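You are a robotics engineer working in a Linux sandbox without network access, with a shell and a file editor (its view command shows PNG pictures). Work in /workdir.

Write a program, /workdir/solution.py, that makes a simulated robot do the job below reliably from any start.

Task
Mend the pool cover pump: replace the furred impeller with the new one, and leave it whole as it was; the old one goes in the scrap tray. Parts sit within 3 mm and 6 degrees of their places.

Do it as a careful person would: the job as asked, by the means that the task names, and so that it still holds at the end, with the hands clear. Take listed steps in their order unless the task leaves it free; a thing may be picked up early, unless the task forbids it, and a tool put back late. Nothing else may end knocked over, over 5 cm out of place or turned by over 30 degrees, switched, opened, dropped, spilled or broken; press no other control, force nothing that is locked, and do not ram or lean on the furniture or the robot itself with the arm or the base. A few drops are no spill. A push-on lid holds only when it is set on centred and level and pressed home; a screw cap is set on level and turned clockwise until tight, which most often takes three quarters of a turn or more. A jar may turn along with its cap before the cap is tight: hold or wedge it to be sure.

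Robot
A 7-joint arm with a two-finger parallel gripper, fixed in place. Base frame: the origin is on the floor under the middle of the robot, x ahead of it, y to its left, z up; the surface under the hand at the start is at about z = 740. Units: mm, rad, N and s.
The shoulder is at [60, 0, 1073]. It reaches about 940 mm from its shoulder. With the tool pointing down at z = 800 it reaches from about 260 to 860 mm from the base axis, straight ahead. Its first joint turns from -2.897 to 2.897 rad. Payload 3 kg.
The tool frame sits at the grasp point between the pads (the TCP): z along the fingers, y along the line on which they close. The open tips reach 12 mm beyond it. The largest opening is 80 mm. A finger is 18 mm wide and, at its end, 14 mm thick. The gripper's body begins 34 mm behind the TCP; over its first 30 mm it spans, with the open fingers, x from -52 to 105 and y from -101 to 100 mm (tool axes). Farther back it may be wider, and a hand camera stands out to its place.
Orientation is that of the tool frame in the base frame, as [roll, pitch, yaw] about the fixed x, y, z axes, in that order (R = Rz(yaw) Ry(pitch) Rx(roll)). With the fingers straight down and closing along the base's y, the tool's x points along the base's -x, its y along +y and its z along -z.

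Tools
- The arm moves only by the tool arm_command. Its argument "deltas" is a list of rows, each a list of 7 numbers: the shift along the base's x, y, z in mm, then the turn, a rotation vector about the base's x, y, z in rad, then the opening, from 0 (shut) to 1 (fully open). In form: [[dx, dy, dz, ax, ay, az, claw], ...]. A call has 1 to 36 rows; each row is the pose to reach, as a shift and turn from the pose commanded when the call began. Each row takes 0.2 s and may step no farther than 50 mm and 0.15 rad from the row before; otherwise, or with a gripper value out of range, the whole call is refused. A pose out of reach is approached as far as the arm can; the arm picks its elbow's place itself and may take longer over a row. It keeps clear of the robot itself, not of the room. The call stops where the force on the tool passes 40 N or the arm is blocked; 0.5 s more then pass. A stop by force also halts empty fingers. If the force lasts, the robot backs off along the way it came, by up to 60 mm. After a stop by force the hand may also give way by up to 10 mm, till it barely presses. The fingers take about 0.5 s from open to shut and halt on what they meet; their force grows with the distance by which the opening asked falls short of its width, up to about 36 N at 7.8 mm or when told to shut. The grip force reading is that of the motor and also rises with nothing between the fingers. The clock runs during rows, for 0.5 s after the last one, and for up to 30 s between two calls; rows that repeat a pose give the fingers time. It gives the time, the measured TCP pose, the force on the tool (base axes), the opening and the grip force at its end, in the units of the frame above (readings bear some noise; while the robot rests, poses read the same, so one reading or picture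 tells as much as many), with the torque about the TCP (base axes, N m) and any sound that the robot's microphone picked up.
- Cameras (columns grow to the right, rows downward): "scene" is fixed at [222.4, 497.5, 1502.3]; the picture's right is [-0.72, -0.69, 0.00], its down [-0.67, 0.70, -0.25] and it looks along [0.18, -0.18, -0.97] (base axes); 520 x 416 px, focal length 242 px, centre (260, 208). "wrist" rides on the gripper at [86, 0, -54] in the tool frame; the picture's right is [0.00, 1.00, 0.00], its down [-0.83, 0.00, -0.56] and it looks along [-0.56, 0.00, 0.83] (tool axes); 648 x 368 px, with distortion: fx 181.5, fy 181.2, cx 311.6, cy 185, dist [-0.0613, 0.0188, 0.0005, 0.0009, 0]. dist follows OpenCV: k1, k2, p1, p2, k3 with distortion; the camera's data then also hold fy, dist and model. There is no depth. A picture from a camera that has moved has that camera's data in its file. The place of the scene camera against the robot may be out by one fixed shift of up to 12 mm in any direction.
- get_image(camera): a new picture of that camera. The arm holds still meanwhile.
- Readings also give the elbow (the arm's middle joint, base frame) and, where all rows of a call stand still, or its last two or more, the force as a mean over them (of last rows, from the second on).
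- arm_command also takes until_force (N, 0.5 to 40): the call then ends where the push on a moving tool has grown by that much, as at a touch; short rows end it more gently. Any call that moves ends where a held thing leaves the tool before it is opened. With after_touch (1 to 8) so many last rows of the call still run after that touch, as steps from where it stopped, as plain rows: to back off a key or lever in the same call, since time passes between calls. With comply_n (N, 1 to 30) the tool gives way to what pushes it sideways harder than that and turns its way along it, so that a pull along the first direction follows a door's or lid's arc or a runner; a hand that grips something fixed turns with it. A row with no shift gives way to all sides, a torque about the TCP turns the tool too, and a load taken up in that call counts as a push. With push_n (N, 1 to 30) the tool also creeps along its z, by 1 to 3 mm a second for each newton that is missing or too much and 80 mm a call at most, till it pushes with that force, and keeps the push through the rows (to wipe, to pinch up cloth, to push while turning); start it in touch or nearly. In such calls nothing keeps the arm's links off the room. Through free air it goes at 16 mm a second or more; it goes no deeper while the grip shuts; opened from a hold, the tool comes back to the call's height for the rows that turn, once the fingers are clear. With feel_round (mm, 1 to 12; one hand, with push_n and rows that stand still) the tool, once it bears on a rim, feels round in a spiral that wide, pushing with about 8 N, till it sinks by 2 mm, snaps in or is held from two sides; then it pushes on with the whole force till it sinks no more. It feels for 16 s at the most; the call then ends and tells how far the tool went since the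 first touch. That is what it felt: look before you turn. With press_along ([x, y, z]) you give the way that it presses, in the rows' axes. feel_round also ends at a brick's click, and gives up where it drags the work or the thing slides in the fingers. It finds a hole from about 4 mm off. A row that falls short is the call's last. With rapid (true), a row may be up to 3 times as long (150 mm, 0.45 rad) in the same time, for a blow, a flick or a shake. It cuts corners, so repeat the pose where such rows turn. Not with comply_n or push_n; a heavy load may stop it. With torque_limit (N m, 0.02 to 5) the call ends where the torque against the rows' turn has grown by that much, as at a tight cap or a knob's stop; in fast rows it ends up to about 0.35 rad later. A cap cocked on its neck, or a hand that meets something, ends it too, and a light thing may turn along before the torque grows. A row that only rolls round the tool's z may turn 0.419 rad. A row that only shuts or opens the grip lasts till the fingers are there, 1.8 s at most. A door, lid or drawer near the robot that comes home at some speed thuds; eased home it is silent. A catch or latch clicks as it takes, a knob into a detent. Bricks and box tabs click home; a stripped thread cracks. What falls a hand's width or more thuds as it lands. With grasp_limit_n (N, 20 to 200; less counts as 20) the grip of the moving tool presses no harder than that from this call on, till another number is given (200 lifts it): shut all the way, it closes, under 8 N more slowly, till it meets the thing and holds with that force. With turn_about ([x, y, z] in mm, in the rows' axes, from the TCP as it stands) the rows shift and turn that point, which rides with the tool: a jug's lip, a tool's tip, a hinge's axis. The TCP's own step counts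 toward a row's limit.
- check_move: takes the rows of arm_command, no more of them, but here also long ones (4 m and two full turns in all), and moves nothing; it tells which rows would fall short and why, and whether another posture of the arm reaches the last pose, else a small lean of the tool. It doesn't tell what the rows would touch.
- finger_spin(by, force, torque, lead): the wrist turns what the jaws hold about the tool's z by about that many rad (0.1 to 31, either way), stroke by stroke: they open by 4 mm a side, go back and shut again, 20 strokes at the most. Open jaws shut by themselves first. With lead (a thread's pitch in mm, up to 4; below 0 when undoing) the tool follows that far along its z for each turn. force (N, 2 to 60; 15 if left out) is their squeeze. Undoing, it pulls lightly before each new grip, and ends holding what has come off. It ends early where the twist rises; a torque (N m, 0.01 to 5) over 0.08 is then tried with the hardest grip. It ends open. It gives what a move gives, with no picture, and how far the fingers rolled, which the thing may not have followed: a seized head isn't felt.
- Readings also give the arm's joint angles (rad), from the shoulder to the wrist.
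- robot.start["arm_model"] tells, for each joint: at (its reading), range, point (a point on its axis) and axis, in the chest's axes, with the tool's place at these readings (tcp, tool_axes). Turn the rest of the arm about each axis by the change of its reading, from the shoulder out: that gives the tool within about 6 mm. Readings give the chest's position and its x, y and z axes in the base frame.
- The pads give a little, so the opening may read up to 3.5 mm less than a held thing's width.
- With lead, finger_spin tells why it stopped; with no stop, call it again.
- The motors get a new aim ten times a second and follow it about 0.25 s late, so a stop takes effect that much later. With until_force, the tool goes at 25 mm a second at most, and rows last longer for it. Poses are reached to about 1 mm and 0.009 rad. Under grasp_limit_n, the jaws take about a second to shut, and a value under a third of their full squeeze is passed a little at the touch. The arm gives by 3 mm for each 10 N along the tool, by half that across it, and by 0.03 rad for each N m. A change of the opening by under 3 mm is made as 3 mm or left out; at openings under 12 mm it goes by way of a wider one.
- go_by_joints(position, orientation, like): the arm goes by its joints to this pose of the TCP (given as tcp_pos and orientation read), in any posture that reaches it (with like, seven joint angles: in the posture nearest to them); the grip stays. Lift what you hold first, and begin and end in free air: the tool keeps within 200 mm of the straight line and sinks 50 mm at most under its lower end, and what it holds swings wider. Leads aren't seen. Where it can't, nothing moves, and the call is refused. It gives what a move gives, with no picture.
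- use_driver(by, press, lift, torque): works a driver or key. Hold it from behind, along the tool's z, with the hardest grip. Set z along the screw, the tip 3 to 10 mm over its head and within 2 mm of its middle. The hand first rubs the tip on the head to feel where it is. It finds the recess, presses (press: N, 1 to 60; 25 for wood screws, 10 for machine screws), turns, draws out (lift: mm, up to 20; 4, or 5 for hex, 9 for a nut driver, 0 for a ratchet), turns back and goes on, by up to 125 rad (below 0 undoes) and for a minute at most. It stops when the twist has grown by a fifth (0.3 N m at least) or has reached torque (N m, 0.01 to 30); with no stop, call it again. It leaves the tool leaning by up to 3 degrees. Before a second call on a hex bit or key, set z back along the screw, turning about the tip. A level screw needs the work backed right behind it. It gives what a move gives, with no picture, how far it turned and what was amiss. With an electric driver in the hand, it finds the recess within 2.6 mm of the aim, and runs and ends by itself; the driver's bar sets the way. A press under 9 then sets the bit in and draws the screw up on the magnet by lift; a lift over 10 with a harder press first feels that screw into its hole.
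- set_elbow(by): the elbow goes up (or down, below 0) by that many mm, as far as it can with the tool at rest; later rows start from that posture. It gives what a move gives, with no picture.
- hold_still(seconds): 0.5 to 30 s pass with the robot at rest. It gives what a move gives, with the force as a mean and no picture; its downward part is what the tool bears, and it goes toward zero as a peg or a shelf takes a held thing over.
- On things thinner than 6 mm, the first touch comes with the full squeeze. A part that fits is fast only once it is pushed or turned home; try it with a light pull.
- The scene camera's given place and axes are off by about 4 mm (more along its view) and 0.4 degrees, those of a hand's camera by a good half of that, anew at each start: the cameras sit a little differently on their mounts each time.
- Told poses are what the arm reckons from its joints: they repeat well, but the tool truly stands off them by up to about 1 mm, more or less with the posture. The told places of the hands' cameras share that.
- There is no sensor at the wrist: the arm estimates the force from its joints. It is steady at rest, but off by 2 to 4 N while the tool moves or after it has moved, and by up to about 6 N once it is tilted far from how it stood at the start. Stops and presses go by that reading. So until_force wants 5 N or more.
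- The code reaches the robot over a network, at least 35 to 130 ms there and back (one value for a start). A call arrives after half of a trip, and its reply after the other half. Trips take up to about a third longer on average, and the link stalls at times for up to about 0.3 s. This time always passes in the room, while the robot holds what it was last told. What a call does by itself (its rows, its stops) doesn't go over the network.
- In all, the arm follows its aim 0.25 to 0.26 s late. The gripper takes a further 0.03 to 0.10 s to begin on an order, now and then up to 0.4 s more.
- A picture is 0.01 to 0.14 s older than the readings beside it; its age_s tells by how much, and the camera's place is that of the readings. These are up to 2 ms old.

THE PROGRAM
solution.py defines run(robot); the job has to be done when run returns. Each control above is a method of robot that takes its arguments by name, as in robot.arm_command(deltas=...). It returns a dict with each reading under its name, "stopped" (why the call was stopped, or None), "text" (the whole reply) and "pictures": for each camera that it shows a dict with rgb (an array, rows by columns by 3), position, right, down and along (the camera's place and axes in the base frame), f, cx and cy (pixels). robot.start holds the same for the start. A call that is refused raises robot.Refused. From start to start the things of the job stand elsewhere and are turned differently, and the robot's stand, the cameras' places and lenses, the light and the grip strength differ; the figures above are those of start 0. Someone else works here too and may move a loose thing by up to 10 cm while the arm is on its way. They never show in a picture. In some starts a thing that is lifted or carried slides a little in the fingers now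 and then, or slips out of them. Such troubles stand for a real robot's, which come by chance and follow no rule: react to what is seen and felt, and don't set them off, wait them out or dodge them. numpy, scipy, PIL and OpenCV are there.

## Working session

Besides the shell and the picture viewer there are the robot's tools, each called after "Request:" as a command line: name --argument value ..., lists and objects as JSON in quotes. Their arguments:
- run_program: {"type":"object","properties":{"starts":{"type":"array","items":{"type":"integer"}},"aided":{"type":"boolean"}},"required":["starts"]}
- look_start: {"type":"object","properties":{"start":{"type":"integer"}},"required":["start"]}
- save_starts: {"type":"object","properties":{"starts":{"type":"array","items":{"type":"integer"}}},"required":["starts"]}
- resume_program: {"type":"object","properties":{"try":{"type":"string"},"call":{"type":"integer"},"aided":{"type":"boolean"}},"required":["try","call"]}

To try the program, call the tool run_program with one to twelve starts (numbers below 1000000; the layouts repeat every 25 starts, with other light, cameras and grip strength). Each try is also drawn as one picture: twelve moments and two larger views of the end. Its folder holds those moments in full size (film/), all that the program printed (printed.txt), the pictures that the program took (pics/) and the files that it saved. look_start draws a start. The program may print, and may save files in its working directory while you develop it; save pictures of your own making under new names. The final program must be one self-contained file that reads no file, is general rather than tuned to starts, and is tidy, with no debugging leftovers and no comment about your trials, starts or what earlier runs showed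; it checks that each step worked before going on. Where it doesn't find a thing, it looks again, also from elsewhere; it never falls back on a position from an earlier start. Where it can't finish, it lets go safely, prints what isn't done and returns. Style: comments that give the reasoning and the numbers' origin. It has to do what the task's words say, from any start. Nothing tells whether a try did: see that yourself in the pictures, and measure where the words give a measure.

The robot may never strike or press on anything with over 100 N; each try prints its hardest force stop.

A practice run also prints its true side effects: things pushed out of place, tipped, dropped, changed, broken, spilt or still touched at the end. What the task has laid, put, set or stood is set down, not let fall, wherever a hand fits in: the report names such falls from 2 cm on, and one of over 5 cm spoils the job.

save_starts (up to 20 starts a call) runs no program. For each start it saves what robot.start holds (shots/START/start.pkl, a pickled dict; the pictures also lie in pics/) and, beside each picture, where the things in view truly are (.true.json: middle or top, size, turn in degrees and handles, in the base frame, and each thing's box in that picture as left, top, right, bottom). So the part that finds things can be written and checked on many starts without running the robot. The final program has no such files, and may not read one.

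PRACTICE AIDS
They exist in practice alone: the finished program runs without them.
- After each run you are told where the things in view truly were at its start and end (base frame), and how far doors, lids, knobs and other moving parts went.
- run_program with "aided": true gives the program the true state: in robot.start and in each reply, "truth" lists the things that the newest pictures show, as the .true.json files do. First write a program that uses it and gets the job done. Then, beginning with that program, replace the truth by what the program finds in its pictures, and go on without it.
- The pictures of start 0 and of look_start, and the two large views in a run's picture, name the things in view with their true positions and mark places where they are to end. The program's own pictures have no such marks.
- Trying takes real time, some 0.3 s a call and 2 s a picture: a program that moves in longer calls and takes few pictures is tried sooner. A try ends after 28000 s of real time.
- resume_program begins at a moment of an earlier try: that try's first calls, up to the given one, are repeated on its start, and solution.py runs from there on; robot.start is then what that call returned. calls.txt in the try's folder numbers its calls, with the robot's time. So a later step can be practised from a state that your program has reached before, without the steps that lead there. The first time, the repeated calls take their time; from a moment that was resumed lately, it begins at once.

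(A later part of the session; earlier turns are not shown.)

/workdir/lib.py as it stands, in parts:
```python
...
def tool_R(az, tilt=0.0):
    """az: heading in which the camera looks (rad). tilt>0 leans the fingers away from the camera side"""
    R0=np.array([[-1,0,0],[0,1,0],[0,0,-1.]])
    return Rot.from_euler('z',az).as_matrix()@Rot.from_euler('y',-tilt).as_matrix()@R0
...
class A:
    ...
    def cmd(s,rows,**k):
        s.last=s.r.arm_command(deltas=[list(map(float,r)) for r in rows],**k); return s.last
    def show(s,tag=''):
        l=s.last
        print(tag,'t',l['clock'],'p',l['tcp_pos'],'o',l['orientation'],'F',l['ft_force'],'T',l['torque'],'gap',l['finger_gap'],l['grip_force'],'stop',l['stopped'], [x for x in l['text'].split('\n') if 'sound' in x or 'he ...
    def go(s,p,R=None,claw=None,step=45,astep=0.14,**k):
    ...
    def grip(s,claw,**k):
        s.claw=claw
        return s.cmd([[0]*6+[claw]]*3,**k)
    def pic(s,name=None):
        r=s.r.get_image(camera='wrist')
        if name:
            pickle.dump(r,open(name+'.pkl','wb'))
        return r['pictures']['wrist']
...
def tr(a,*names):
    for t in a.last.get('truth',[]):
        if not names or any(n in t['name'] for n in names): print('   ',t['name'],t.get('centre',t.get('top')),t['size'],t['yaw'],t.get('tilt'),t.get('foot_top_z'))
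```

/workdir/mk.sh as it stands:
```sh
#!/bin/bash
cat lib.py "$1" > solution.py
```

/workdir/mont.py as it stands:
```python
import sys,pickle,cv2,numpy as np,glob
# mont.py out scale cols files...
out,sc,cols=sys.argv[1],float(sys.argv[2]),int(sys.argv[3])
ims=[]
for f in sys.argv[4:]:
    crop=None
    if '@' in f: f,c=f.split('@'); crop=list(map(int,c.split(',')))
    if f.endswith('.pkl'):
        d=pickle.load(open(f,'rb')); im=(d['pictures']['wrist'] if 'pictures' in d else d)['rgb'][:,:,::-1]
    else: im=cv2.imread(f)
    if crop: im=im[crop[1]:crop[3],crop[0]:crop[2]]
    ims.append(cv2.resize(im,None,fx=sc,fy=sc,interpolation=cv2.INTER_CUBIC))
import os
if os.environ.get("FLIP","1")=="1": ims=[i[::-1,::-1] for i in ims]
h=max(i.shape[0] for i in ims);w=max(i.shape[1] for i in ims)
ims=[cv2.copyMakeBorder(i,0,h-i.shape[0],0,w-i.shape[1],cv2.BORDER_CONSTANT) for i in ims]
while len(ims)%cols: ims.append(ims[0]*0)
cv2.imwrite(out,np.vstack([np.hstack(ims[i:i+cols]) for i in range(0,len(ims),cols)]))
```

View /workdir/pics/m.png

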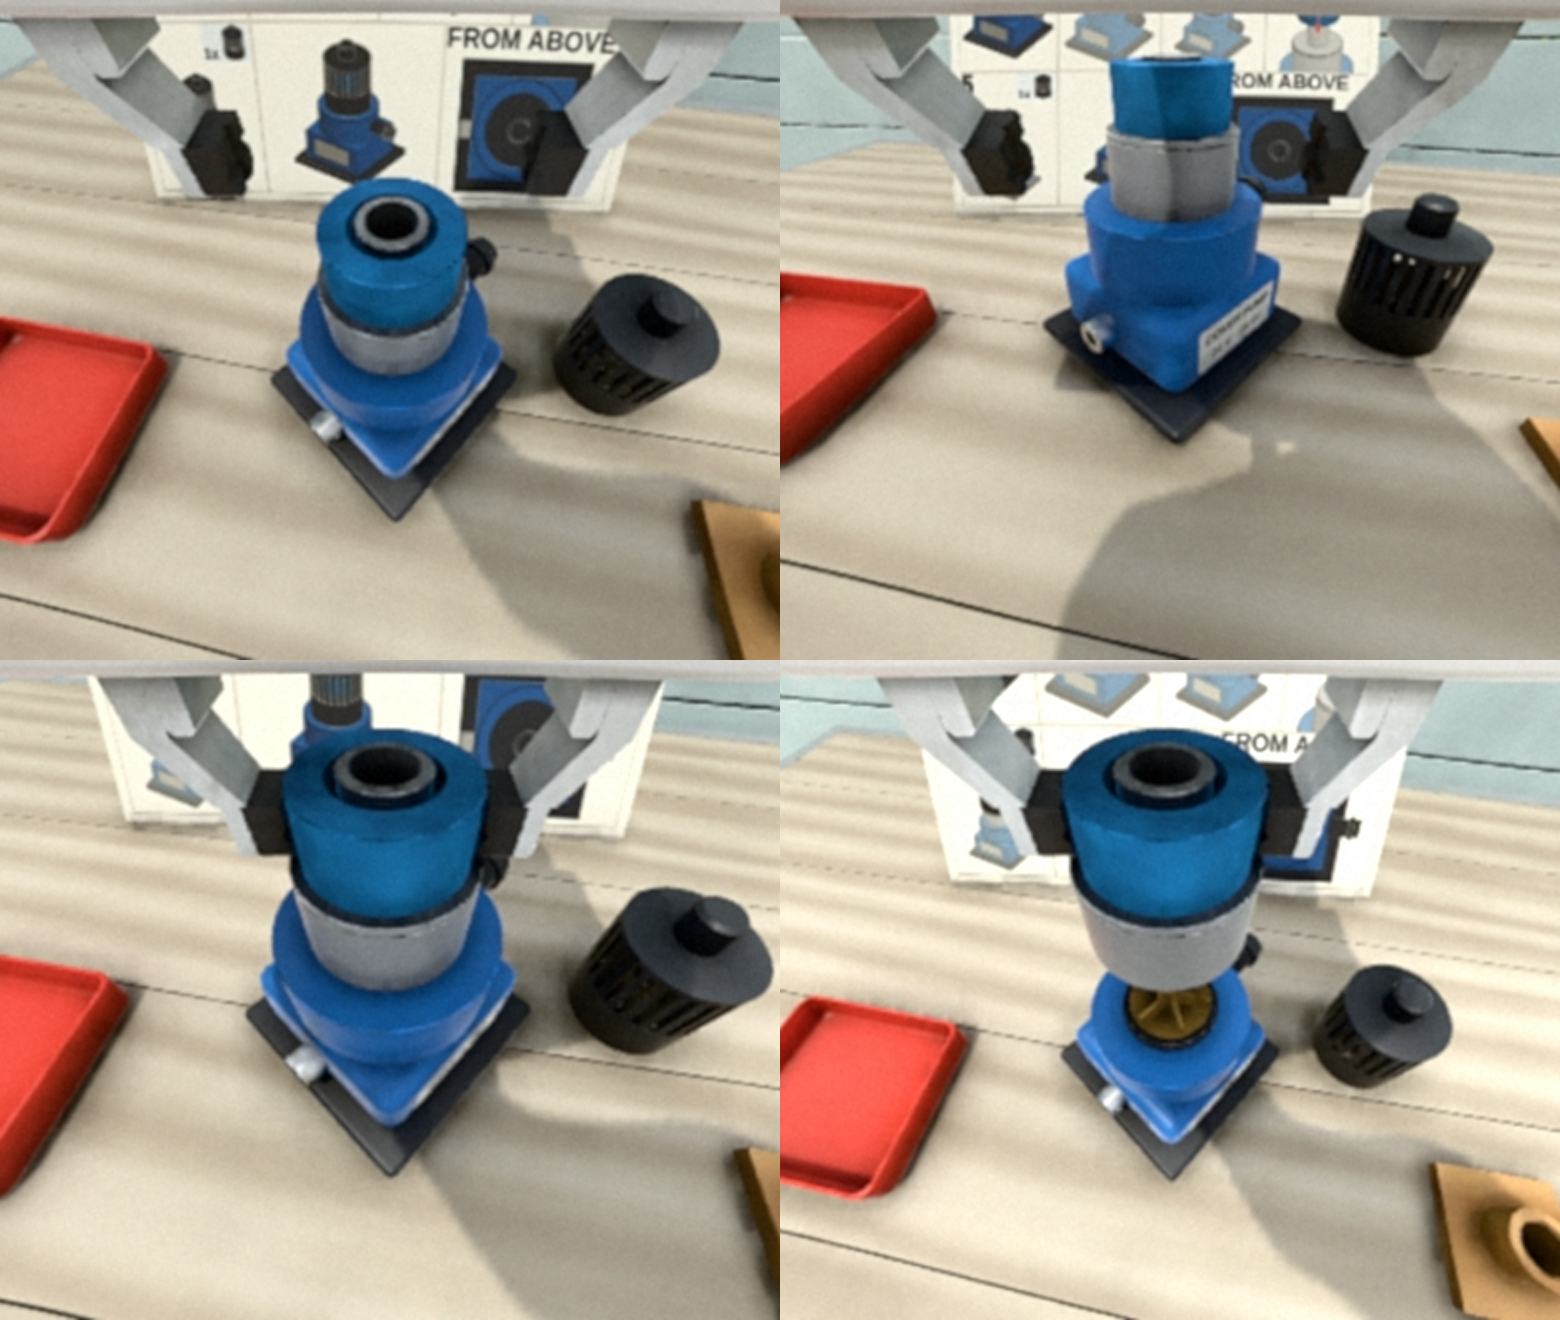

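```bash
cd /workdir; cat > e4.py <<'E'
def run(robot):
    a=A(robot)
    r=np.radians
    az=r(59.5); R=tool_R(az,r(10)); a.claw=1
    a.go([440,644,915],R);a.show()
    a.go([440,644,860],R,step=10,until_force=8);a.show()
    a.grip(0);a.show('grip')
    a.pic('a0')
    for i in range(4):
        a.cmd([[0,0,2,0,0,0,0]]);a.show('pull')
    a.go([440,644,910],R,step=15);a.show()
    a.pic('a1');tr(a,'foam','chamber','furred')
    a.go([410,510,910],R,step=25);a.show()
    a.go([410,510,778],R,step=25);a.show()
    a.go([410,510,765],R,step=2,until_force=6);a.show()
    a.grip(1);a.show()
    a.go([410,510,900],R,step=25);a.show()
    a.pic('a2');tr(a,'foam','chamber','furred')
    a.go([440,644,900],R,step=25);a.show()
    a.go([440,644,875],R,step=25);a.show()
    a.pic('a3');tr(a,'foam','chamber','furred')
    a.go([440,644,856],R,step=10,until_force=8);a.show()
    a.pic('a4')
    a.grip(0);a.show('grip')
    a.pic('a5')
    for i in range(5):
        a.cmd([[0,0,2,0,0,0,0]]);a.show('pull')
    a.go([440,644,910],R,step=15);a.show()
    a.pic('a6');tr(a,'furred')
    a.go([410,600,910],R,step=15);a.show()
    a.pic('a7');tr(a,'furred')
E
./mk.sh e4.py
```

```text
(no output)
```

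Request:
resume_program --try "runs/006_start0" --call 29 --aided true

```text
start 0: the program ran to its end; ended at 62 s after 32 calls; force stops 0; side effects: cp old is still touched; picture: runs/007_start0/film.png
truly, at the start (base frame, mm): pool cover pump middle [449.0, 645.0, 787.0], turned 11.0 degrees; new impeller middle [276.0, 437.0, 770.0], turned -153.0 degrees; filter foam middle [440.0, 644.0, 874.0], turned 11.0 degrees; pump chamber middle [440.0, 644.0, 858.0], turned 11.0 degrees; strainer cage middle [440.0, 644.0, 871.0], turned 11.0 degrees; scrap top [240.0, 750.0, 744.0], turned -45.0 degrees; impeller holder middle [537.0, 439.0, 756.0], turned -45.0 degrees
truly, at the end (base frame, mm): pool cover pump middle [449.0, 645.0, 787.0], turned 11.0 degrees; filter foam middle [411.0, 509.0, 785.0], turned 11.0 degrees; pump chamber middle [410.0, 509.0, 770.0], turned 11.0 degrees; strainer cage middle [560.0, 570.0, 782.0], turned 10.0 degrees; furred impeller middle [410.0, 600.0, 879.0], turned 10.0 degrees; scrap top [240.0, 750.0, 744.0], turned -45.0 degrees; impeller holder middle [537.0, 439.0, 756.0], turned -45.0 degrees; scrap tray middle [240.0, 750.0, 752.0], turned -45.0 degrees; leaflet middle [583.0, 866.0, 873.0], turned -38.0 degrees
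.9] T [-0.12, 0.06, -0.2] gap 57.0 35.4 stop stopped in row 7: the force on the tool changed by as much as was asked; the commanded pose now lies on the row's line, as far along as the tool got []
 t 47.4 p [410.3, 509.8, 771.4] o [-3.14, 0.171, -2.103] F [0.0, 0.4, 0.6] T [-0.18, 0.01, -0.19] gap 80.1 0.1 stop None []
 t 49.1 p [409.3, 509.5, 900.4] o [-3.139, 0.174, -2.103] F [0.4, 0.3, -0.2] T [-0.1, 0.18, -0.13] gap 80.1 0.0 stop None []
    filter foam [411.0, 509.0, 785.0] [48.0, 48.0, 25.0] 11.0 0 [773.0, 798.0]
    pump chamber [410.0, 509.0, 770.0] [56.0, 56.0, 60.0] 11.0 0 [740.0, 800.0]
    furred impeller [440.0, 644.0, 825.0] [41.0, 41.0, 61.0] 11.0 0 [794.0, 855.0]
 t 51.0 p [440.8, 644.7, 899.4] o [-3.141, 0.174, -2.103] F [1.4, 0.7, 0.2] T [0.04, 0.16, 0.06] gap 80.1 0.1 stop None []
 t 51.9 p [439.9, 643.7, 875.2] o [3.138, 0.18, -2.103] F [-0.3, 0.2, 0.5] T [0.04, 0.17, -0.12] gap 80.1 0.0 stop None []
    filter foam [411.0, 509.0, 785.0] [48.0, 48.0, 25.0] 11.0 0 [773.0, 798.0]
    pump chamber [410.0, 509.0, 770.0] [56.0, 56.0, 60.0] 11.0 0 [740.0, 800.0]
    furred impeller [440.0, 644.0, 825.0] [41.0, 41.0, 61.0] 11.0 0 [794.0, 855.0]
 t 53.3 p [439.1, 644.2, 855.2] o [3.141, 0.171, -2.103] F [0.0, -0.2, 1.0] T [-0.08, 0.17, -0.16] gap 80.1 0.0 stop None []
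grip t 55.0 p [439.6, 643.9, 855.6] o [3.141, 0.173, -2.103] F [-0.2, -0.3, 1.0] T [0.01, 0.19, -0.22] gap 38.1 35.9 stop None []
pull t 55.8 p [439.8, 644.0, 857.6] o [3.141, 0.173, -2.103] F [0.1, -0.4, -0.1] T [0.01, 0.12, -0.24] gap 38.1 36.0 stop None []
pull t 56.6 p [439.7, 644.0, 859.7] o [3.141, 0.173, -2.103] F [0.2, -0.8, -0.4] T [0.04, 0.13, -0.19] gap 38.1 36.2 stop None []
pull t 57.4 p [439.3, 643.9, 862.0] o [3.141, 0.173, -2.103] F [0.6, -0.8, -0.3] T [0.04, 0.16, -0.21] gap 37.8 35.9 stop None []
pull t 58.1 p [439.7, 644.2, 864.0] o [3.141, 0.173, -2.103] F [0.3, -0.6, -0.8] T [-0.07, 0.11, -0.18] gap 37.8 35.8 stop None []
pull t 58.9 p [439.7, 643.9, 866.0] o [3.141, 0.173, -2.103] F [0.3, -0.7, -1.1] T [-0.04, 0.05, -0.09] gap 37.8 36.4 stop None []
 t 60.1 p [439.7, 644.0, 910.4] o [3.141, 0.171, -2.103] F [0.3, -0.1, -0.7] T [0.03, 0.03, -0.14] gap 37.8 35.6 stop None []
    furred impeller [440.0, 644.0, 880.0] [41.0, 41.0, 61.0] 10.0 0 [849.0, 910.0]
 t 61.5 p [409.9, 600.0, 909.5] o [3.141, 0.174, -2.104] F [0.4, -0.3, -0.9] T [0.08, 0.04, -0.1] gap 37.8 36.4 stop None []
    furred impeller [410.0, 600.0, 879.0] [41.0, 41.0, 61.0] 10.0 0 [848.0, 909.0]
```

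```bash
cd /workdir; R=$(ls -d runs/*|tail -1); cat $R/printed.txt | cut -c1-170 | head -24; python3 mont.py pics/m.png 2 3 $R/a[0-7].pkl@190,60,440,310 2>/dev/null || python3 mont.py pics/m.png 2 3 $(for i in 0 1 2 3 4 5 6 7; do echo $R/a$i.pkl@190,60,440,310; done)
```

```text
 t 31.7 p [439.8, 643.4, 914.3] o [-3.14, 0.173, -2.103] F [2.0, -0.6, 1.0] T [0.07, 0.29, -0.16] gap 79.4 0.0 stop None []
 t 34.4 p [440.3, 644.3, 859.8] o [-3.14, 0.171, -2.103] F [0.4, -0.3, 1.3] T [-0.01, 0.14, -0.14] gap 79.4 0.0 stop None []
grip t 35.8 p [440.5, 644.1, 859.9] o [-3.138, 0.18, -2.103] F [0.7, -0.3, 0.6] T [-0.01, 0.17, -0.19] gap 57.0 36.2 stop None []
pull t 36.6 p [440.5, 644.1, 859.9] o [-3.138, 0.18, -2.103] F [1.3, 0.0, -3.4] T [0.04, 0.18, -0.2] gap 57.0 36.2 stop None []
pull t 37.4 p [440.5, 644.1, 859.9] o [-3.138, 0.178, -2.103] F [0.9, 0.0, -8.8] T [0.04, 0.15, -0.19] gap 57.0 36.3 stop None []
pull t 38.4 p [440.5, 644.6, 866.5] o [-3.14, 0.176, -2.103] F [0.2, 0.4, 0.4] T [0.01, 0.18, -0.05] gap 57.0 36.5 stop None ['heard: pop']
pull t 39.2 p [440.4, 644.5, 868.0] o [-3.14, 0.175, -2.103] F [0.6, -0.2, 0.7] T [0.05, 0.22, -0.04] gap 57.0 35.1 stop None []
 t 40.4 p [439.7, 643.9, 910.2] o [-3.14, 0.175, -2.103] F [-0.5, -1.0, -0.7] T [0.19, 0.06, -0.1] gap 57.0 35.9 stop None []
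    filter foam [440.0, 643.0, 924.0] [48.0, 48.0, 25.0] 11.0 0 [911.0, 937.0]
    pump chamber [440.0, 643.0, 908.0] [56.0, 56.0, 60.0] 11.0 0 [878.0, 939.0]
 t 42.2 p [409.4, 509.7, 910.0] o [-3.14, 0.176, -2.103] F [1.3, 0.1, 0.3] T [-0.21, 0.14, -0.13] gap 57.0 35.7 stop None []
 t 44.0 p [411.0, 510.3, 777.2] o [3.135, 0.176, -2.105] F [1.6, 0.5, 0.0] T [-0.09, 0.3, -0.12] gap 57.0 36.3 stop None []
 t 46.0 p [410.5, 509.8, 771.6] o [-3.138, 0.178, -2.103] F [0.8, 0.1, 0.9] T [-0.12, 0.06, -0.2] gap 57.0 35.4 stop stopped in row 7: the force on the tool changed by as
 t 47.4 p [410.3, 509.8, 771.4] o [-3.14, 0.171, -2.103] F [0.0, 0.4, 0.6] T [-0.18, 0.01, -0.19] gap 80.1 0.1 stop None []
 t 49.1 p [409.3, 509.5, 900.4] o [-3.139, 0.174, -2.103] F [0.4, 0.3, -0.2] T [-0.1, 0.18, -0.13] gap 80.1 0.0 stop None []
    filter foam [411.0, 509.0, 785.0] [48.0, 48.0, 25.0] 11.0 0 [773.0, 798.0]
    pump chamber [410.0, 509.0, 770.0] [56.0, 56.0, 60.0] 11.0 0 [740.0, 800.0]
    furred impeller [440.0, 644.0, 825.0] [41.0, 41.0, 61.0] 11.0 0 [794.0, 855.0]
 t 51.0 p [440.8, 644.7, 899.4] o [-3.141, 0.174, -2.103] F [1.4, 0.7, 0.2] T [0.04, 0.16, 0.06] gap 80.1 0.1 stop None []
 t 51.9 p [439.9, 643.7, 875.2] o [3.138, 0.18, -2.103] F [-0.3, 0.2, 0.5] T [0.04, 0.17, -0.12] gap 80.1 0.0 stop None []
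    filter foam [411.0, 509.0, 785.0] [48.0, 48.0, 25.0] 11.0 0 [773.0, 798.0]
    pump chamber [410.0, 509.0, 770.0] [56.0, 56.0, 60.0] 11.0 0 [740.0, 800.0]
    furred impeller [440.0, 644.0, 825.0] [41.0, 41.0, 61.0] 11.0 0 [794.0, 855.0]
 t 53.3 p [439.1, 644.2, 855.2] o [3.141, 0.171, -2.103] F [0.0, -0.2, 1.0] T [-0.08, 0.17, -0.16] gap 80.1 0.0 stop None []
```

View /workdir/pics/m.png

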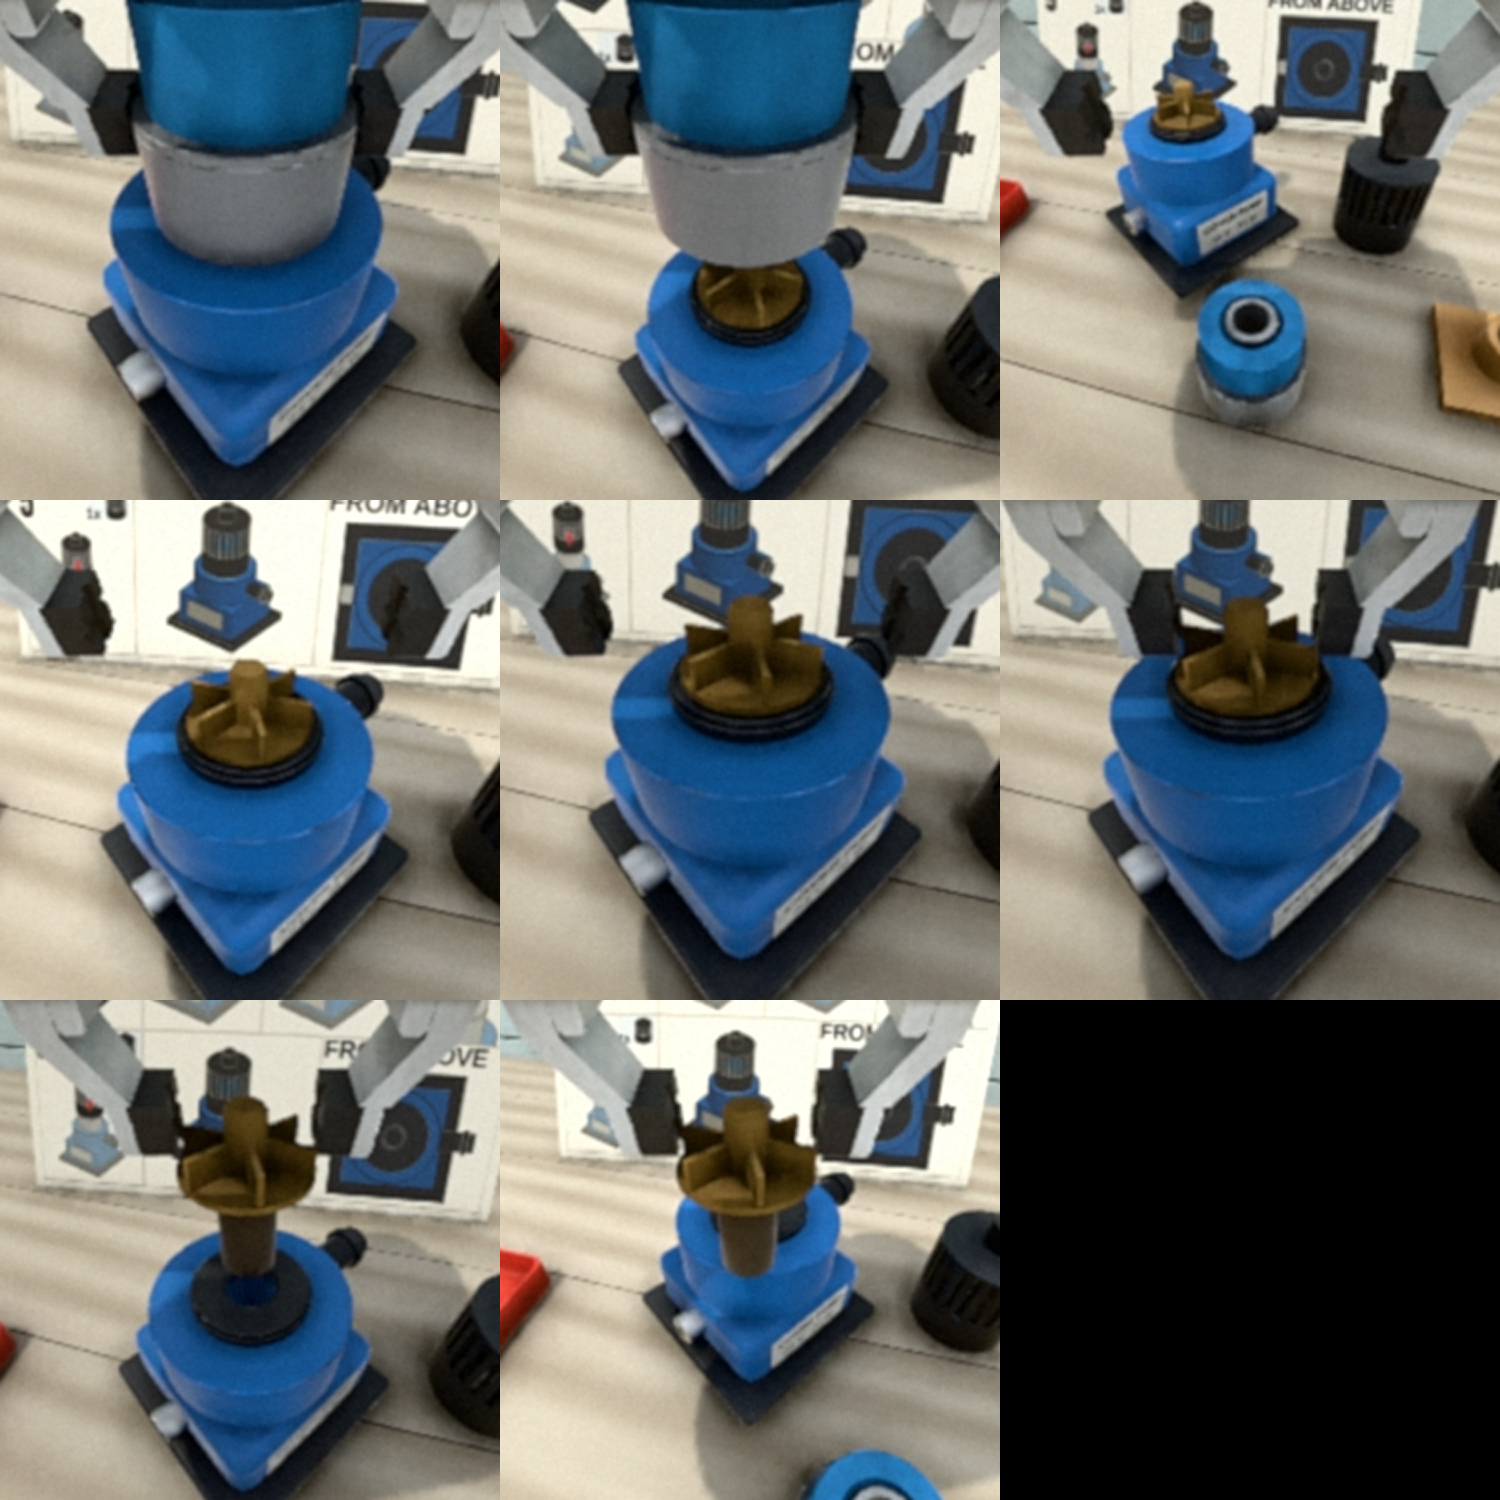

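```bash
cd /workdir; cat > e5.py <<'E'
def run(robot):
    a=A(robot)
    r=np.radians
    az=r(59.5); R=tool_R(az,r(10)); a.claw=0
    R2=tool_R(r(76),r(10))
    a.go([240,750,910],R2);a.show()
    a.go([240,750,812],R2,step=25);a.show()
    a.go([240,750,798],R2,step=2,until_force=6);a.show()
    a.grip(1);a.show()
    a.go([240,750,900],R2,step=25);a.show()
    a.pic('a0');tr(a,'impeller')
    R3=tool_R(r(-153+90+120),r(10))
    a.go([276,437,900],R3,step=45);a.show()
    a.go([276,437,830],R3,step=25,claw=0.75);a.show()
    a.pic('a1')
    a.go([276,437,797],R3,step=10);a.show()
    a.grip(0);a.show()
    a.pic('a2');tr(a,'new')
    a.go([276,437,905],R3,step=25);a.show()
    a.pic('a3');tr(a,'new')
    R4=tool_R(r(11+90-60),r(10))
    a.go([440,644,905],R4,step=25);a.show()
    a.pic('a4');tr(a,'new')
    for dx,dy in [(0,0),(1,0),(2,0),(3,0),(-1,0),(-2,0),(-3,0),(0,1),(0,2),(0,-1),(0,-2)]:
        a.go([440+dx,644+dy,896],R4,step=10)
        a.go([440+dx,644+dy,896],R4,step=10)
        a.go([440+dx,644+dy,880],R4,step=2,until_force=6);a.show(str((dx,dy)))
        a.pic();tr(a,'new')
        a.go([440+dx,644+dy,896],R4,step=10)
E
./mk.sh e5.py
```

```text
(no output)
```

Request:
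resume_program --try "runs/007_start0" --call 61 --aided true

```text
start 0: the program ran to its end; ended at 134 s after 71 calls; force stops 0; side effects: cp new is still touched; picture: runs/008_start0/film.png
truly, at the start (base frame, mm): pool cover pump middle [449.0, 645.0, 787.0], turned 11.0 degrees; new impeller middle [276.0, 437.0, 770.0], turned -153.0 degrees; filter foam middle [440.0, 644.0, 874.0], turned 11.0 degrees; pump chamber middle [440.0, 644.0, 858.0], turned 11.0 degrees; strainer cage middle [440.0, 644.0, 871.0], turned 11.0 degrees; scrap top [240.0, 750.0, 744.0], turned -45.0 degrees; impeller holder middle [537.0, 439.0, 756.0], turned -45.0 degrees
truly, at the end (base frame, mm): pool cover pump middle [449.0, 645.0, 787.0], turned 11.0 degrees; new impeller middle [440.0, 642.0, 868.0], turned -169.0 degrees; filter foam middle [411.0, 509.0, 785.0], turned 11.0 degrees; pump chamber middle [410.0, 509.0, 770.0], turned 11.0 degrees; strainer cage middle [560.0, 570.0, 782.0], turned 10.0 degrees; furred impeller middle [240.0, 750.0, 775.0], turned 27.0 degrees; scrap top [240.0, 750.0, 744.0], turned -45.0 degrees; leaflet middle [583.0, 866.0, 873.0], turned -38.0 degrees; impeller holder middle [537.0, 439.0, 756.0], turned -45.0 degrees; scrap tray middle [240.0, 750.0, 752.0], turned -45.0 degrees
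T [0.09, -0.04, -0.21] gap 40.2 36.1 stop None []
    new impeller [440.0, 644.0, 878.0] [41.0, 41.0, 61.0] -169.0 0 [847.0, 909.0]
(0, 0) t 84.0 p [439.8, 644.3, 879.7] o [-3.137, 0.178, -2.426] F [1.1, -2.8, 0.7] T [-0.05, -0.03, -0.15] gap 40.2 35.5 stop None []
    new impeller [440.0, 644.0, 852.0] [41.0, 41.0, 61.0] -169.0 0 [822.0, 883.0]
(1, 0) t 88.8 p [441.8, 643.8, 880.2] o [3.136, 0.169, -2.426] F [0.6, -0.2, -0.5] T [-0.13, 0.21, -0.11] gap 40.2 35.9 stop None []
    new impeller [442.0, 643.0, 853.0] [41.0, 41.0, 61.0] -169.0 1 [822.0, 884.0]
(2, 0) t 93.8 p [441.7, 643.9, 879.8] o [-3.138, 0.176, -2.424] F [0.3, -0.2, -1.1] T [0.06, 0.2, -0.14] gap 40.2 36.5 stop None []
    new impeller [442.0, 644.0, 853.0] [41.0, 41.0, 61.0] -169.0 1 [822.0, 883.0]
(3, 0) t 98.8 p [442.6, 644.3, 879.6] o [3.136, 0.175, -2.426] F [0.8, 0.3, 0.3] T [-0.07, 0.27, -0.04] gap 40.2 36.3 stop None []
    new impeller [442.0, 644.0, 852.0] [41.0, 41.0, 61.0] -169.0 2 [821.0, 884.0]
(-1, 0) t 103.6 p [439.5, 643.7, 880.1] o [-3.141, 0.177, -2.426] F [3.2, -2.0, 0.8] T [0.09, 0.13, 0.03] gap 40.2 36.5 stop None []
    new impeller [440.0, 644.0, 853.0] [41.0, 41.0, 61.0] -169.0 1 [822.0, 884.0]
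(-2, 0) t 108.6 p [438.9, 643.0, 880.2] o [-3.14, 0.178, -2.426] F [2.7, -1.4, -0.2] T [0.02, -0.11, -0.12] gap 40.2 36.1 stop None []
    new impeller [439.0, 643.0, 853.0] [41.0, 41.0, 61.0] -169.0 2 [821.0, 884.0]
(-3, 0) t 113.4 p [437.7, 642.8, 880.0] o [-3.136, 0.171, -2.428] F [3.7, -1.9, 2.4] T [-0.03, 0.01, -0.08] gap 40.2 36.1 stop None []
    new impeller [439.0, 643.0, 853.0] [41.0, 41.0, 61.0] -169.0 4 [821.0, 885.0]
(0, 1) t 118.3 p [440.3, 644.8, 880.4] o [-3.14, 0.173, -2.419] F [1.7, -3.2, 0.5] T [0.04, 0.11, 0.02] gap 40.2 35.8 stop None []
    new impeller [440.0, 644.0, 853.0] [41.0, 41.0, 61.0] -169.0 0 [822.0, 884.0]
(0, 2) t 123.5 p [440.0, 645.1, 879.1] o [-3.136, 0.173, -2.427] F [1.8, -1.9, 2.0] T [-0.16, -0.01, -0.05] gap 40.2 35.7 stop None []
    new impeller [440.0, 644.0, 852.0] [41.0, 41.0, 61.0] -169.0 0 [821.0, 882.0]
(0, -1) t 128.4 p [440.2, 642.6, 880.4] o [3.138, 0.173, -2.429] F [-1.2, -0.1, -1.8] T [0.07, -0.04, 0.12] gap 40.2 36.1 stop None []
    new impeller [440.0, 643.0, 853.0] [41.0, 41.0, 61.0] -169.0 0 [822.0, 883.0]
(0, -2) t 133.4 p [439.2, 642.6, 879.8] o [-3.136, 0.174, -2.419] F [1.0, 0.3, 0.5] T [0.14, 0.0, -0.07] gap 40.2 35.9 stop None []
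    new impeller [440.0, 642.0, 852.0] [41.0, 41.0, 61.0] -169.0 2 [821.0, 884.0]
```

```bash
cd /workdir; R=$(ls -d runs/*|tail -1); cat $R/printed.txt | cut -c1-150 | head -22; python3 mont.py pics/m.png 2 3 $(for i in 0 1 2 3 4 ; do echo $R/a$i.pkl@190,60,440,310; done); tail -1 $R/calls.txt
```

```text
 t 63.4 p [240.5, 750.0, 910.3] o [-3.134, 0.18, -1.812] F [0.3, -1.1, -1.0] T [0.24, 0.02, -0.13] gap 37.8 36.2 stop None []
 t 64.8 p [239.4, 750.2, 812.4] o [3.14, 0.175, -1.813] F [0.4, -0.2, -0.1] T [-0.08, 0.01, -0.07] gap 37.8 36.0 stop None []
 t 66.7 p [240.2, 750.5, 805.4] o [3.135, 0.174, -1.815] F [1.0, -0.4, 0.7] T [-0.03, 0.19, -0.16] gap 37.8 35.7 stop stopped in row 7: the force on t
 t 68.1 p [240.3, 749.6, 805.1] o [3.14, 0.171, -1.821] F [1.2, -0.4, 1.0] T [-0.04, 0.19, -0.13] gap 79.8 0.1 stop None []
 t 69.5 p [239.7, 749.9, 899.7] o [3.14, 0.173, -1.812] F [-0.6, -1.0, -0.3] T [0.22, 0.03, -0.06] gap 79.8 0.1 stop None []
    new impeller [276.0, 437.0, 770.0] [41.0, 41.0, 61.0] -153.0 0 [740.0, 801.0]
    furred impeller [240.0, 750.0, 775.0] [41.0, 41.0, 61.0] 27.0 0 [744.0, 805.0]
 t 71.7 p [276.3, 436.9, 900.1] o [3.142, 0.173, -2.145] F [0.1, 0.5, 0.4] T [-0.09, 0.04, -0.25] gap 79.8 0.0 stop None []
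 t 72.8 p [274.8, 437.0, 829.8] o [3.142, 0.173, -2.145] F [0.2, 0.3, 0.3] T [0.0, 0.13, 0.15] gap 59.8 0.1 stop None []
 t 74.3 p [276.7, 437.2, 797.8] o [-3.14, 0.18, -2.152] F [0.3, 0.2, 0.2] T [-0.01, 0.18, -0.25] gap 59.8 0.1 stop None []
 t 75.7 p [276.8, 436.9, 797.8] o [-3.14, 0.18, -2.152] F [0.7, 0.1, 0.4] T [-0.02, 0.21, -0.24] gap 40.2 35.6 stop None []
    new impeller [277.0, 437.0, 771.0] [41.0, 41.0, 61.0] -153.0 0 [740.0, 801.0]
 t 77.4 p [275.9, 436.9, 904.2] o [3.137, 0.17, -2.147] F [0.1, -0.9, -1.2] T [0.14, 0.06, -0.11] gap 40.2 36.1 stop None []
    new impeller [275.0, 436.0, 877.0] [41.0, 41.0, 61.0] -153.0 1 [846.0, 908.0]
 t 80.2 p [439.6, 644.2, 905.2] o [3.141, 0.178, -2.426] F [-0.1, -0.3, 0.1] T [0.09, -0.04, -0.21] gap 40.2 36.1 stop None []
    new impeller [440.0, 644.0, 878.0] [41.0, 41.0, 61.0] -169.0 0 [847.0, 909.0]
(0, 0) t 84.0 p [439.8, 644.3, 879.7] o [-3.137, 0.178, -2.426] F [1.1, -2.8, 0.7] T [-0.05, -0.03, -0.15] gap 40.2 35.5 stop None []
    new impeller [440.0, 644.0, 852.0] [41.0, 41.0, 61.0] -169.0 0 [822.0, 883.0]
(1, 0) t 88.8 p [441.8, 643.8, 880.2] o [3.136, 0.169, -2.426] F [0.6, -0.2, -0.5] T [-0.13, 0.21, -0.11] gap 40.2 35.9 stop None []
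    new impeller [442.0, 643.0, 853.0] [41.0, 41.0, 61.0] -169.0 1 [822.0, 884.0]
(2, 0) t 93.8 p [441.7, 643.9, 879.8] o [-3.138, 0.176, -2.424] F [0.3, -0.2, -1.1] T [0.06, 0.2, -0.14] gap 40.2 36.5 stop None []
    new impeller [442.0, 644.0, 853.0] [41.0, 41.0, 61.0] -169.0 1 [822.0, 883.0]
132 134.4 s arm_command
```

View /workdir/pics/m.png

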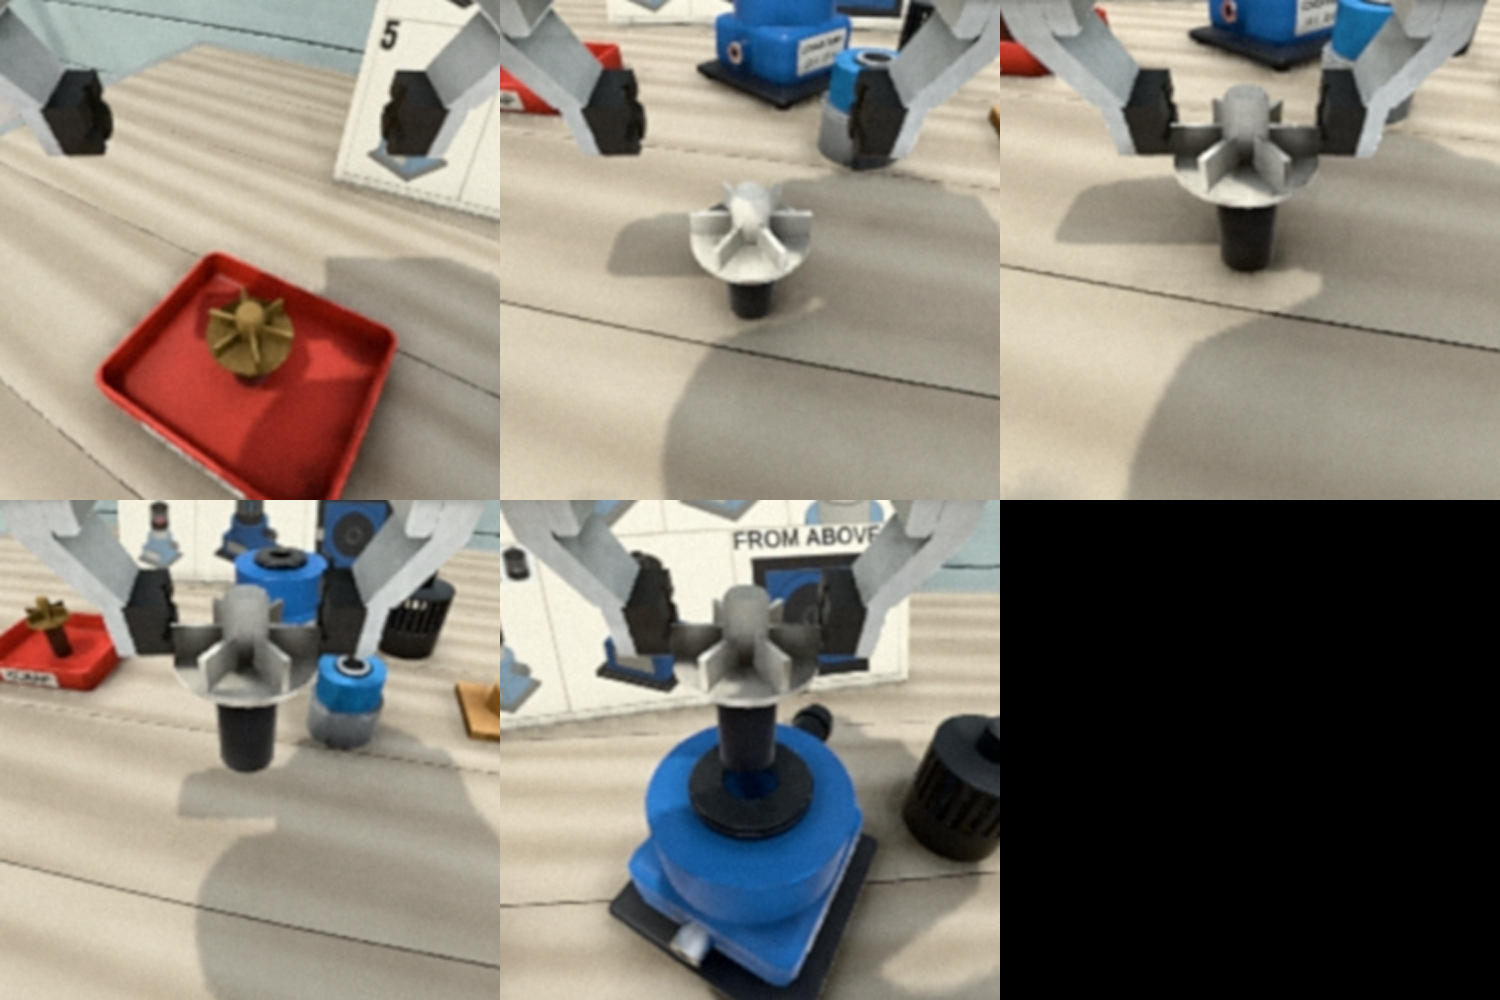

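```bash
cd /workdir; cat > e6.py <<'E'
def run(robot):
    a=A(robot)
    r=np.radians
    az=r(59.5); R=tool_R(az,r(10)); a.claw=0
    R4=tool_R(r(11+90-60),r(10))
    a.go([440,644,896],R4,step=10)
    a.go([440,644,845],R4,step=3,until_force=6);a.show()
    a.pic();tr(a,'new')
    a.grip(0.7);a.show()
    a.go([440,644,900],R4,step=15);a.show()
    a.pic('a0');tr(a,'new')
    a.go([410,510,900],R,claw=1)
    a.go([410.5,509.8,771.6],R,step=20);a.show()
    a.grip(0);a.show()
    a.go([410,510,900],R,step=20)
    a.go([440,644,900],R,step=25)
    a.pic('a1');tr(a,'chamber')
    for dx,dy in [(3,0),(-3,0),(0,2),(0,0)]:
        a.go([440+dx,644+dy,885],R,step=10)
        a.go([440+dx,644+dy,855],R,step=2,until_force=6);a.show(str((dx,dy)))
        a.pic();tr(a,'chamber')
        a.go([440+dx,644+dy,885],R,step=10);a.show()
    a.go([440,644,855],R,step=2,until_force=6);a.show()
    for i in range(6):
        a.cmd([[0,0,-1.5,0,0,0,0]]);a.show('push')
    a.pic('a2');tr(a,'chamber','foam')
    a.cmd([[0,0,7,0,0,0,0]]);a.show('ease')
    a.grip(1);a.show()
    a.go([440,644,930],R,step=15)
    a.pic('a3');tr(a,'chamber','foam')
    Rc=tool_R(r(55),r(10))
    a.go([560,570,930],Rc);a.go([560,570,799],Rc,step=20);a.show()
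    a.grip(0);a.show()
    a.go([560,570,960],Rc,step=20);a.go([440,644,960],Rc,step=25)
    a.pic('a4');tr(a,'cage')
    for dx,dy in [(3,0),(-3,0),(0,2),(0,0)]:
        a.go([440+dx,644+dy,930],Rc,step=10)
        a.go([440+dx,644+dy,880],Rc,step=3,until_force=6);a.show(str((dx,dy)))
        a.pic();tr(a,'cage')
        a.go([440+dx,644+dy,930],Rc,step=10);a.show()
    a.go([440,644,880],Rc,step=3,until_force=6);a.show()
    for i in range(6):
        a.cmd([[0,0,-1.5,0,0,0,0]]);a.show('push')
    a.cmd([[0,0,7,0,0,0,0]]);a.show('ease')
    a.grip(1);a.show()
    a.go([440,644,960],Rc,step=15)
    a.pic('a5');tr(a,'cage')
E
./mk.sh e6.py
```

```text
(no output)
```

Request:
resume_program --try "runs/008_start0" --call 132 --aided true

```text
start 0: the program ran to its end; ended at 229 s after 73 calls; force stops 0; side effects: none; picture: runs/009_start0/film.png
truly, at the start (base frame, mm): pool cover pump middle [449.0, 645.0, 787.0], turned 11.0 degrees; new impeller middle [276.0, 437.0, 770.0], turned -153.0 degrees; filter foam middle [440.0, 644.0, 874.0], turned 11.0 degrees; pump chamber middle [440.0, 644.0, 858.0], turned 11.0 degrees; strainer cage middle [440.0, 644.0, 871.0], turned 11.0 degrees; scrap top [240.0, 750.0, 744.0], turned -45.0 degrees; impeller holder middle [537.0, 439.0, 756.0], turned -45.0 degrees
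truly, at the end (base frame, mm): pool cover pump middle [449.0, 645.0, 787.0], turned 11.0 degrees; filter foam middle [441.0, 643.0, 875.0], turned 11.0 degrees; pump chamber middle [440.0, 643.0, 859.0], turned 11.0 degrees; strainer cage middle [441.0, 643.0, 872.0], turned 10.0 degrees; furred impeller middle [240.0, 750.0, 775.0], turned 27.0 degrees; scrap top [240.0, 750.0, 744.0], turned -45.0 degrees; leaflet middle [583.0, 866.0, 873.0], turned -38.0 degrees; impeller holder middle [537.0, 439.0, 756.0], turned -45.0 degrees; scrap tray middle [240.0, 750.0, 752.0], turned -45.0 degrees
03.8 p [436.2, 643.8, 929.4] o [3.14, 0.173, -2.182] F [0.8, -0.8, -1.1] T [0.25, 0.08, -0.14] gap 65.5 36.0 stop None []
(0, 2) t 208.6 p [440.0, 645.9, 889.0] o [-3.138, 0.178, -2.18] F [2.0, -1.3, 1.5] T [0.11, 0.24, -0.21] gap 65.5 36.4 stop stopped in row 17: the force on the tool changed by as much as was asked; the commanded pose now lies on the row's line, as far along as the tool got []
    strainer cage [441.0, 646.0, 873.0] [63.0, 63.0, 85.0] 11.0 3 [828.0, 918.0]
 t 210.2 p [440.4, 646.1, 930.3] o [-3.14, 0.169, -2.183] F [1.0, -0.5, -2.6] T [0.13, 0.05, -0.15] gap 65.5 36.1 stop None []
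(0, 0) t 214.8 p [439.9, 643.9, 888.2] o [3.14, 0.174, -2.182] F [0.9, -0.7, 0.9] T [0.11, 0.28, -0.19] gap 65.5 36.2 stop stopped in row 16: the force on the tool changed by as much as was asked; the commanded pose now lies on the row's line, as far along as the tool got []
    strainer cage [441.0, 645.0, 872.0] [63.0, 63.0, 85.0] 11.0 1 [829.0, 916.0]
 t 216.5 p [440.4, 643.8, 930.0] o [3.14, 0.174, -2.182] F [1.3, -0.1, -1.8] T [0.18, 0.23, -0.27] gap 65.5 35.7 stop None []
 t 220.4 p [439.6, 644.1, 888.3] o [3.14, 0.174, -2.182] F [0.4, -1.0, 0.4] T [-0.01, 0.28, -0.16] gap 65.5 35.9 stop stopped in row 17: the force on the tool changed by as much as was asked; the commanded pose now lies on the row's line, as far along as the tool got []
push t 221.2 p [439.4, 644.3, 888.2] o [-3.138, 0.176, -2.182] F [-0.1, -1.1, 3.4] T [-0.04, 0.21, -0.14] gap 65.5 35.9 stop None []
push t 221.9 p [439.5, 644.3, 888.0] o [-3.136, 0.176, -2.182] F [-0.2, -1.3, 3.9] T [-0.02, 0.28, -0.11] gap 65.5 35.6 stop None []
push t 222.7 p [439.5, 644.3, 887.8] o [-3.136, 0.176, -2.182] F [-0.9, -1.9, 5.8] T [-0.04, 0.25, -0.12] gap 65.5 36.5 stop None []
push t 223.5 p [439.6, 644.2, 887.4] o [-3.136, 0.178, -2.182] F [-1.3, -2.8, 8.7] T [-0.09, 0.28, -0.12] gap 65.5 35.6 stop None []
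push t 224.2 p [439.6, 644.2, 887.3] o [-3.136, 0.176, -2.182] F [-1.7, -3.4, 10.6] T [-0.15, 0.3, -0.12] gap 65.5 36.0 stop None []
push t 225.0 p [439.7, 644.3, 887.2] o [-3.136, 0.176, -2.182] F [-1.8, -3.6, 12.1] T [-0.18, 0.34, -0.13] gap 65.5 36.1 stop None []
ease t 225.8 p [439.7, 644.2, 887.8] o [-3.136, 0.176, -2.182] F [-0.4, -1.1, 3.7] T [-0.05, 0.26, -0.14] gap 65.5 35.4 stop None []
 t 227.6 p [439.6, 644.2, 888.3] o [-3.136, 0.174, -2.18] F [0.7, -0.2, -0.6] T [0.01, 0.24, -0.14] gap 79.4 0.0 stop None []
    strainer cage [441.0, 643.0, 872.0] [63.0, 63.0, 85.0] 10.0 0 [829.0, 914.0]
```

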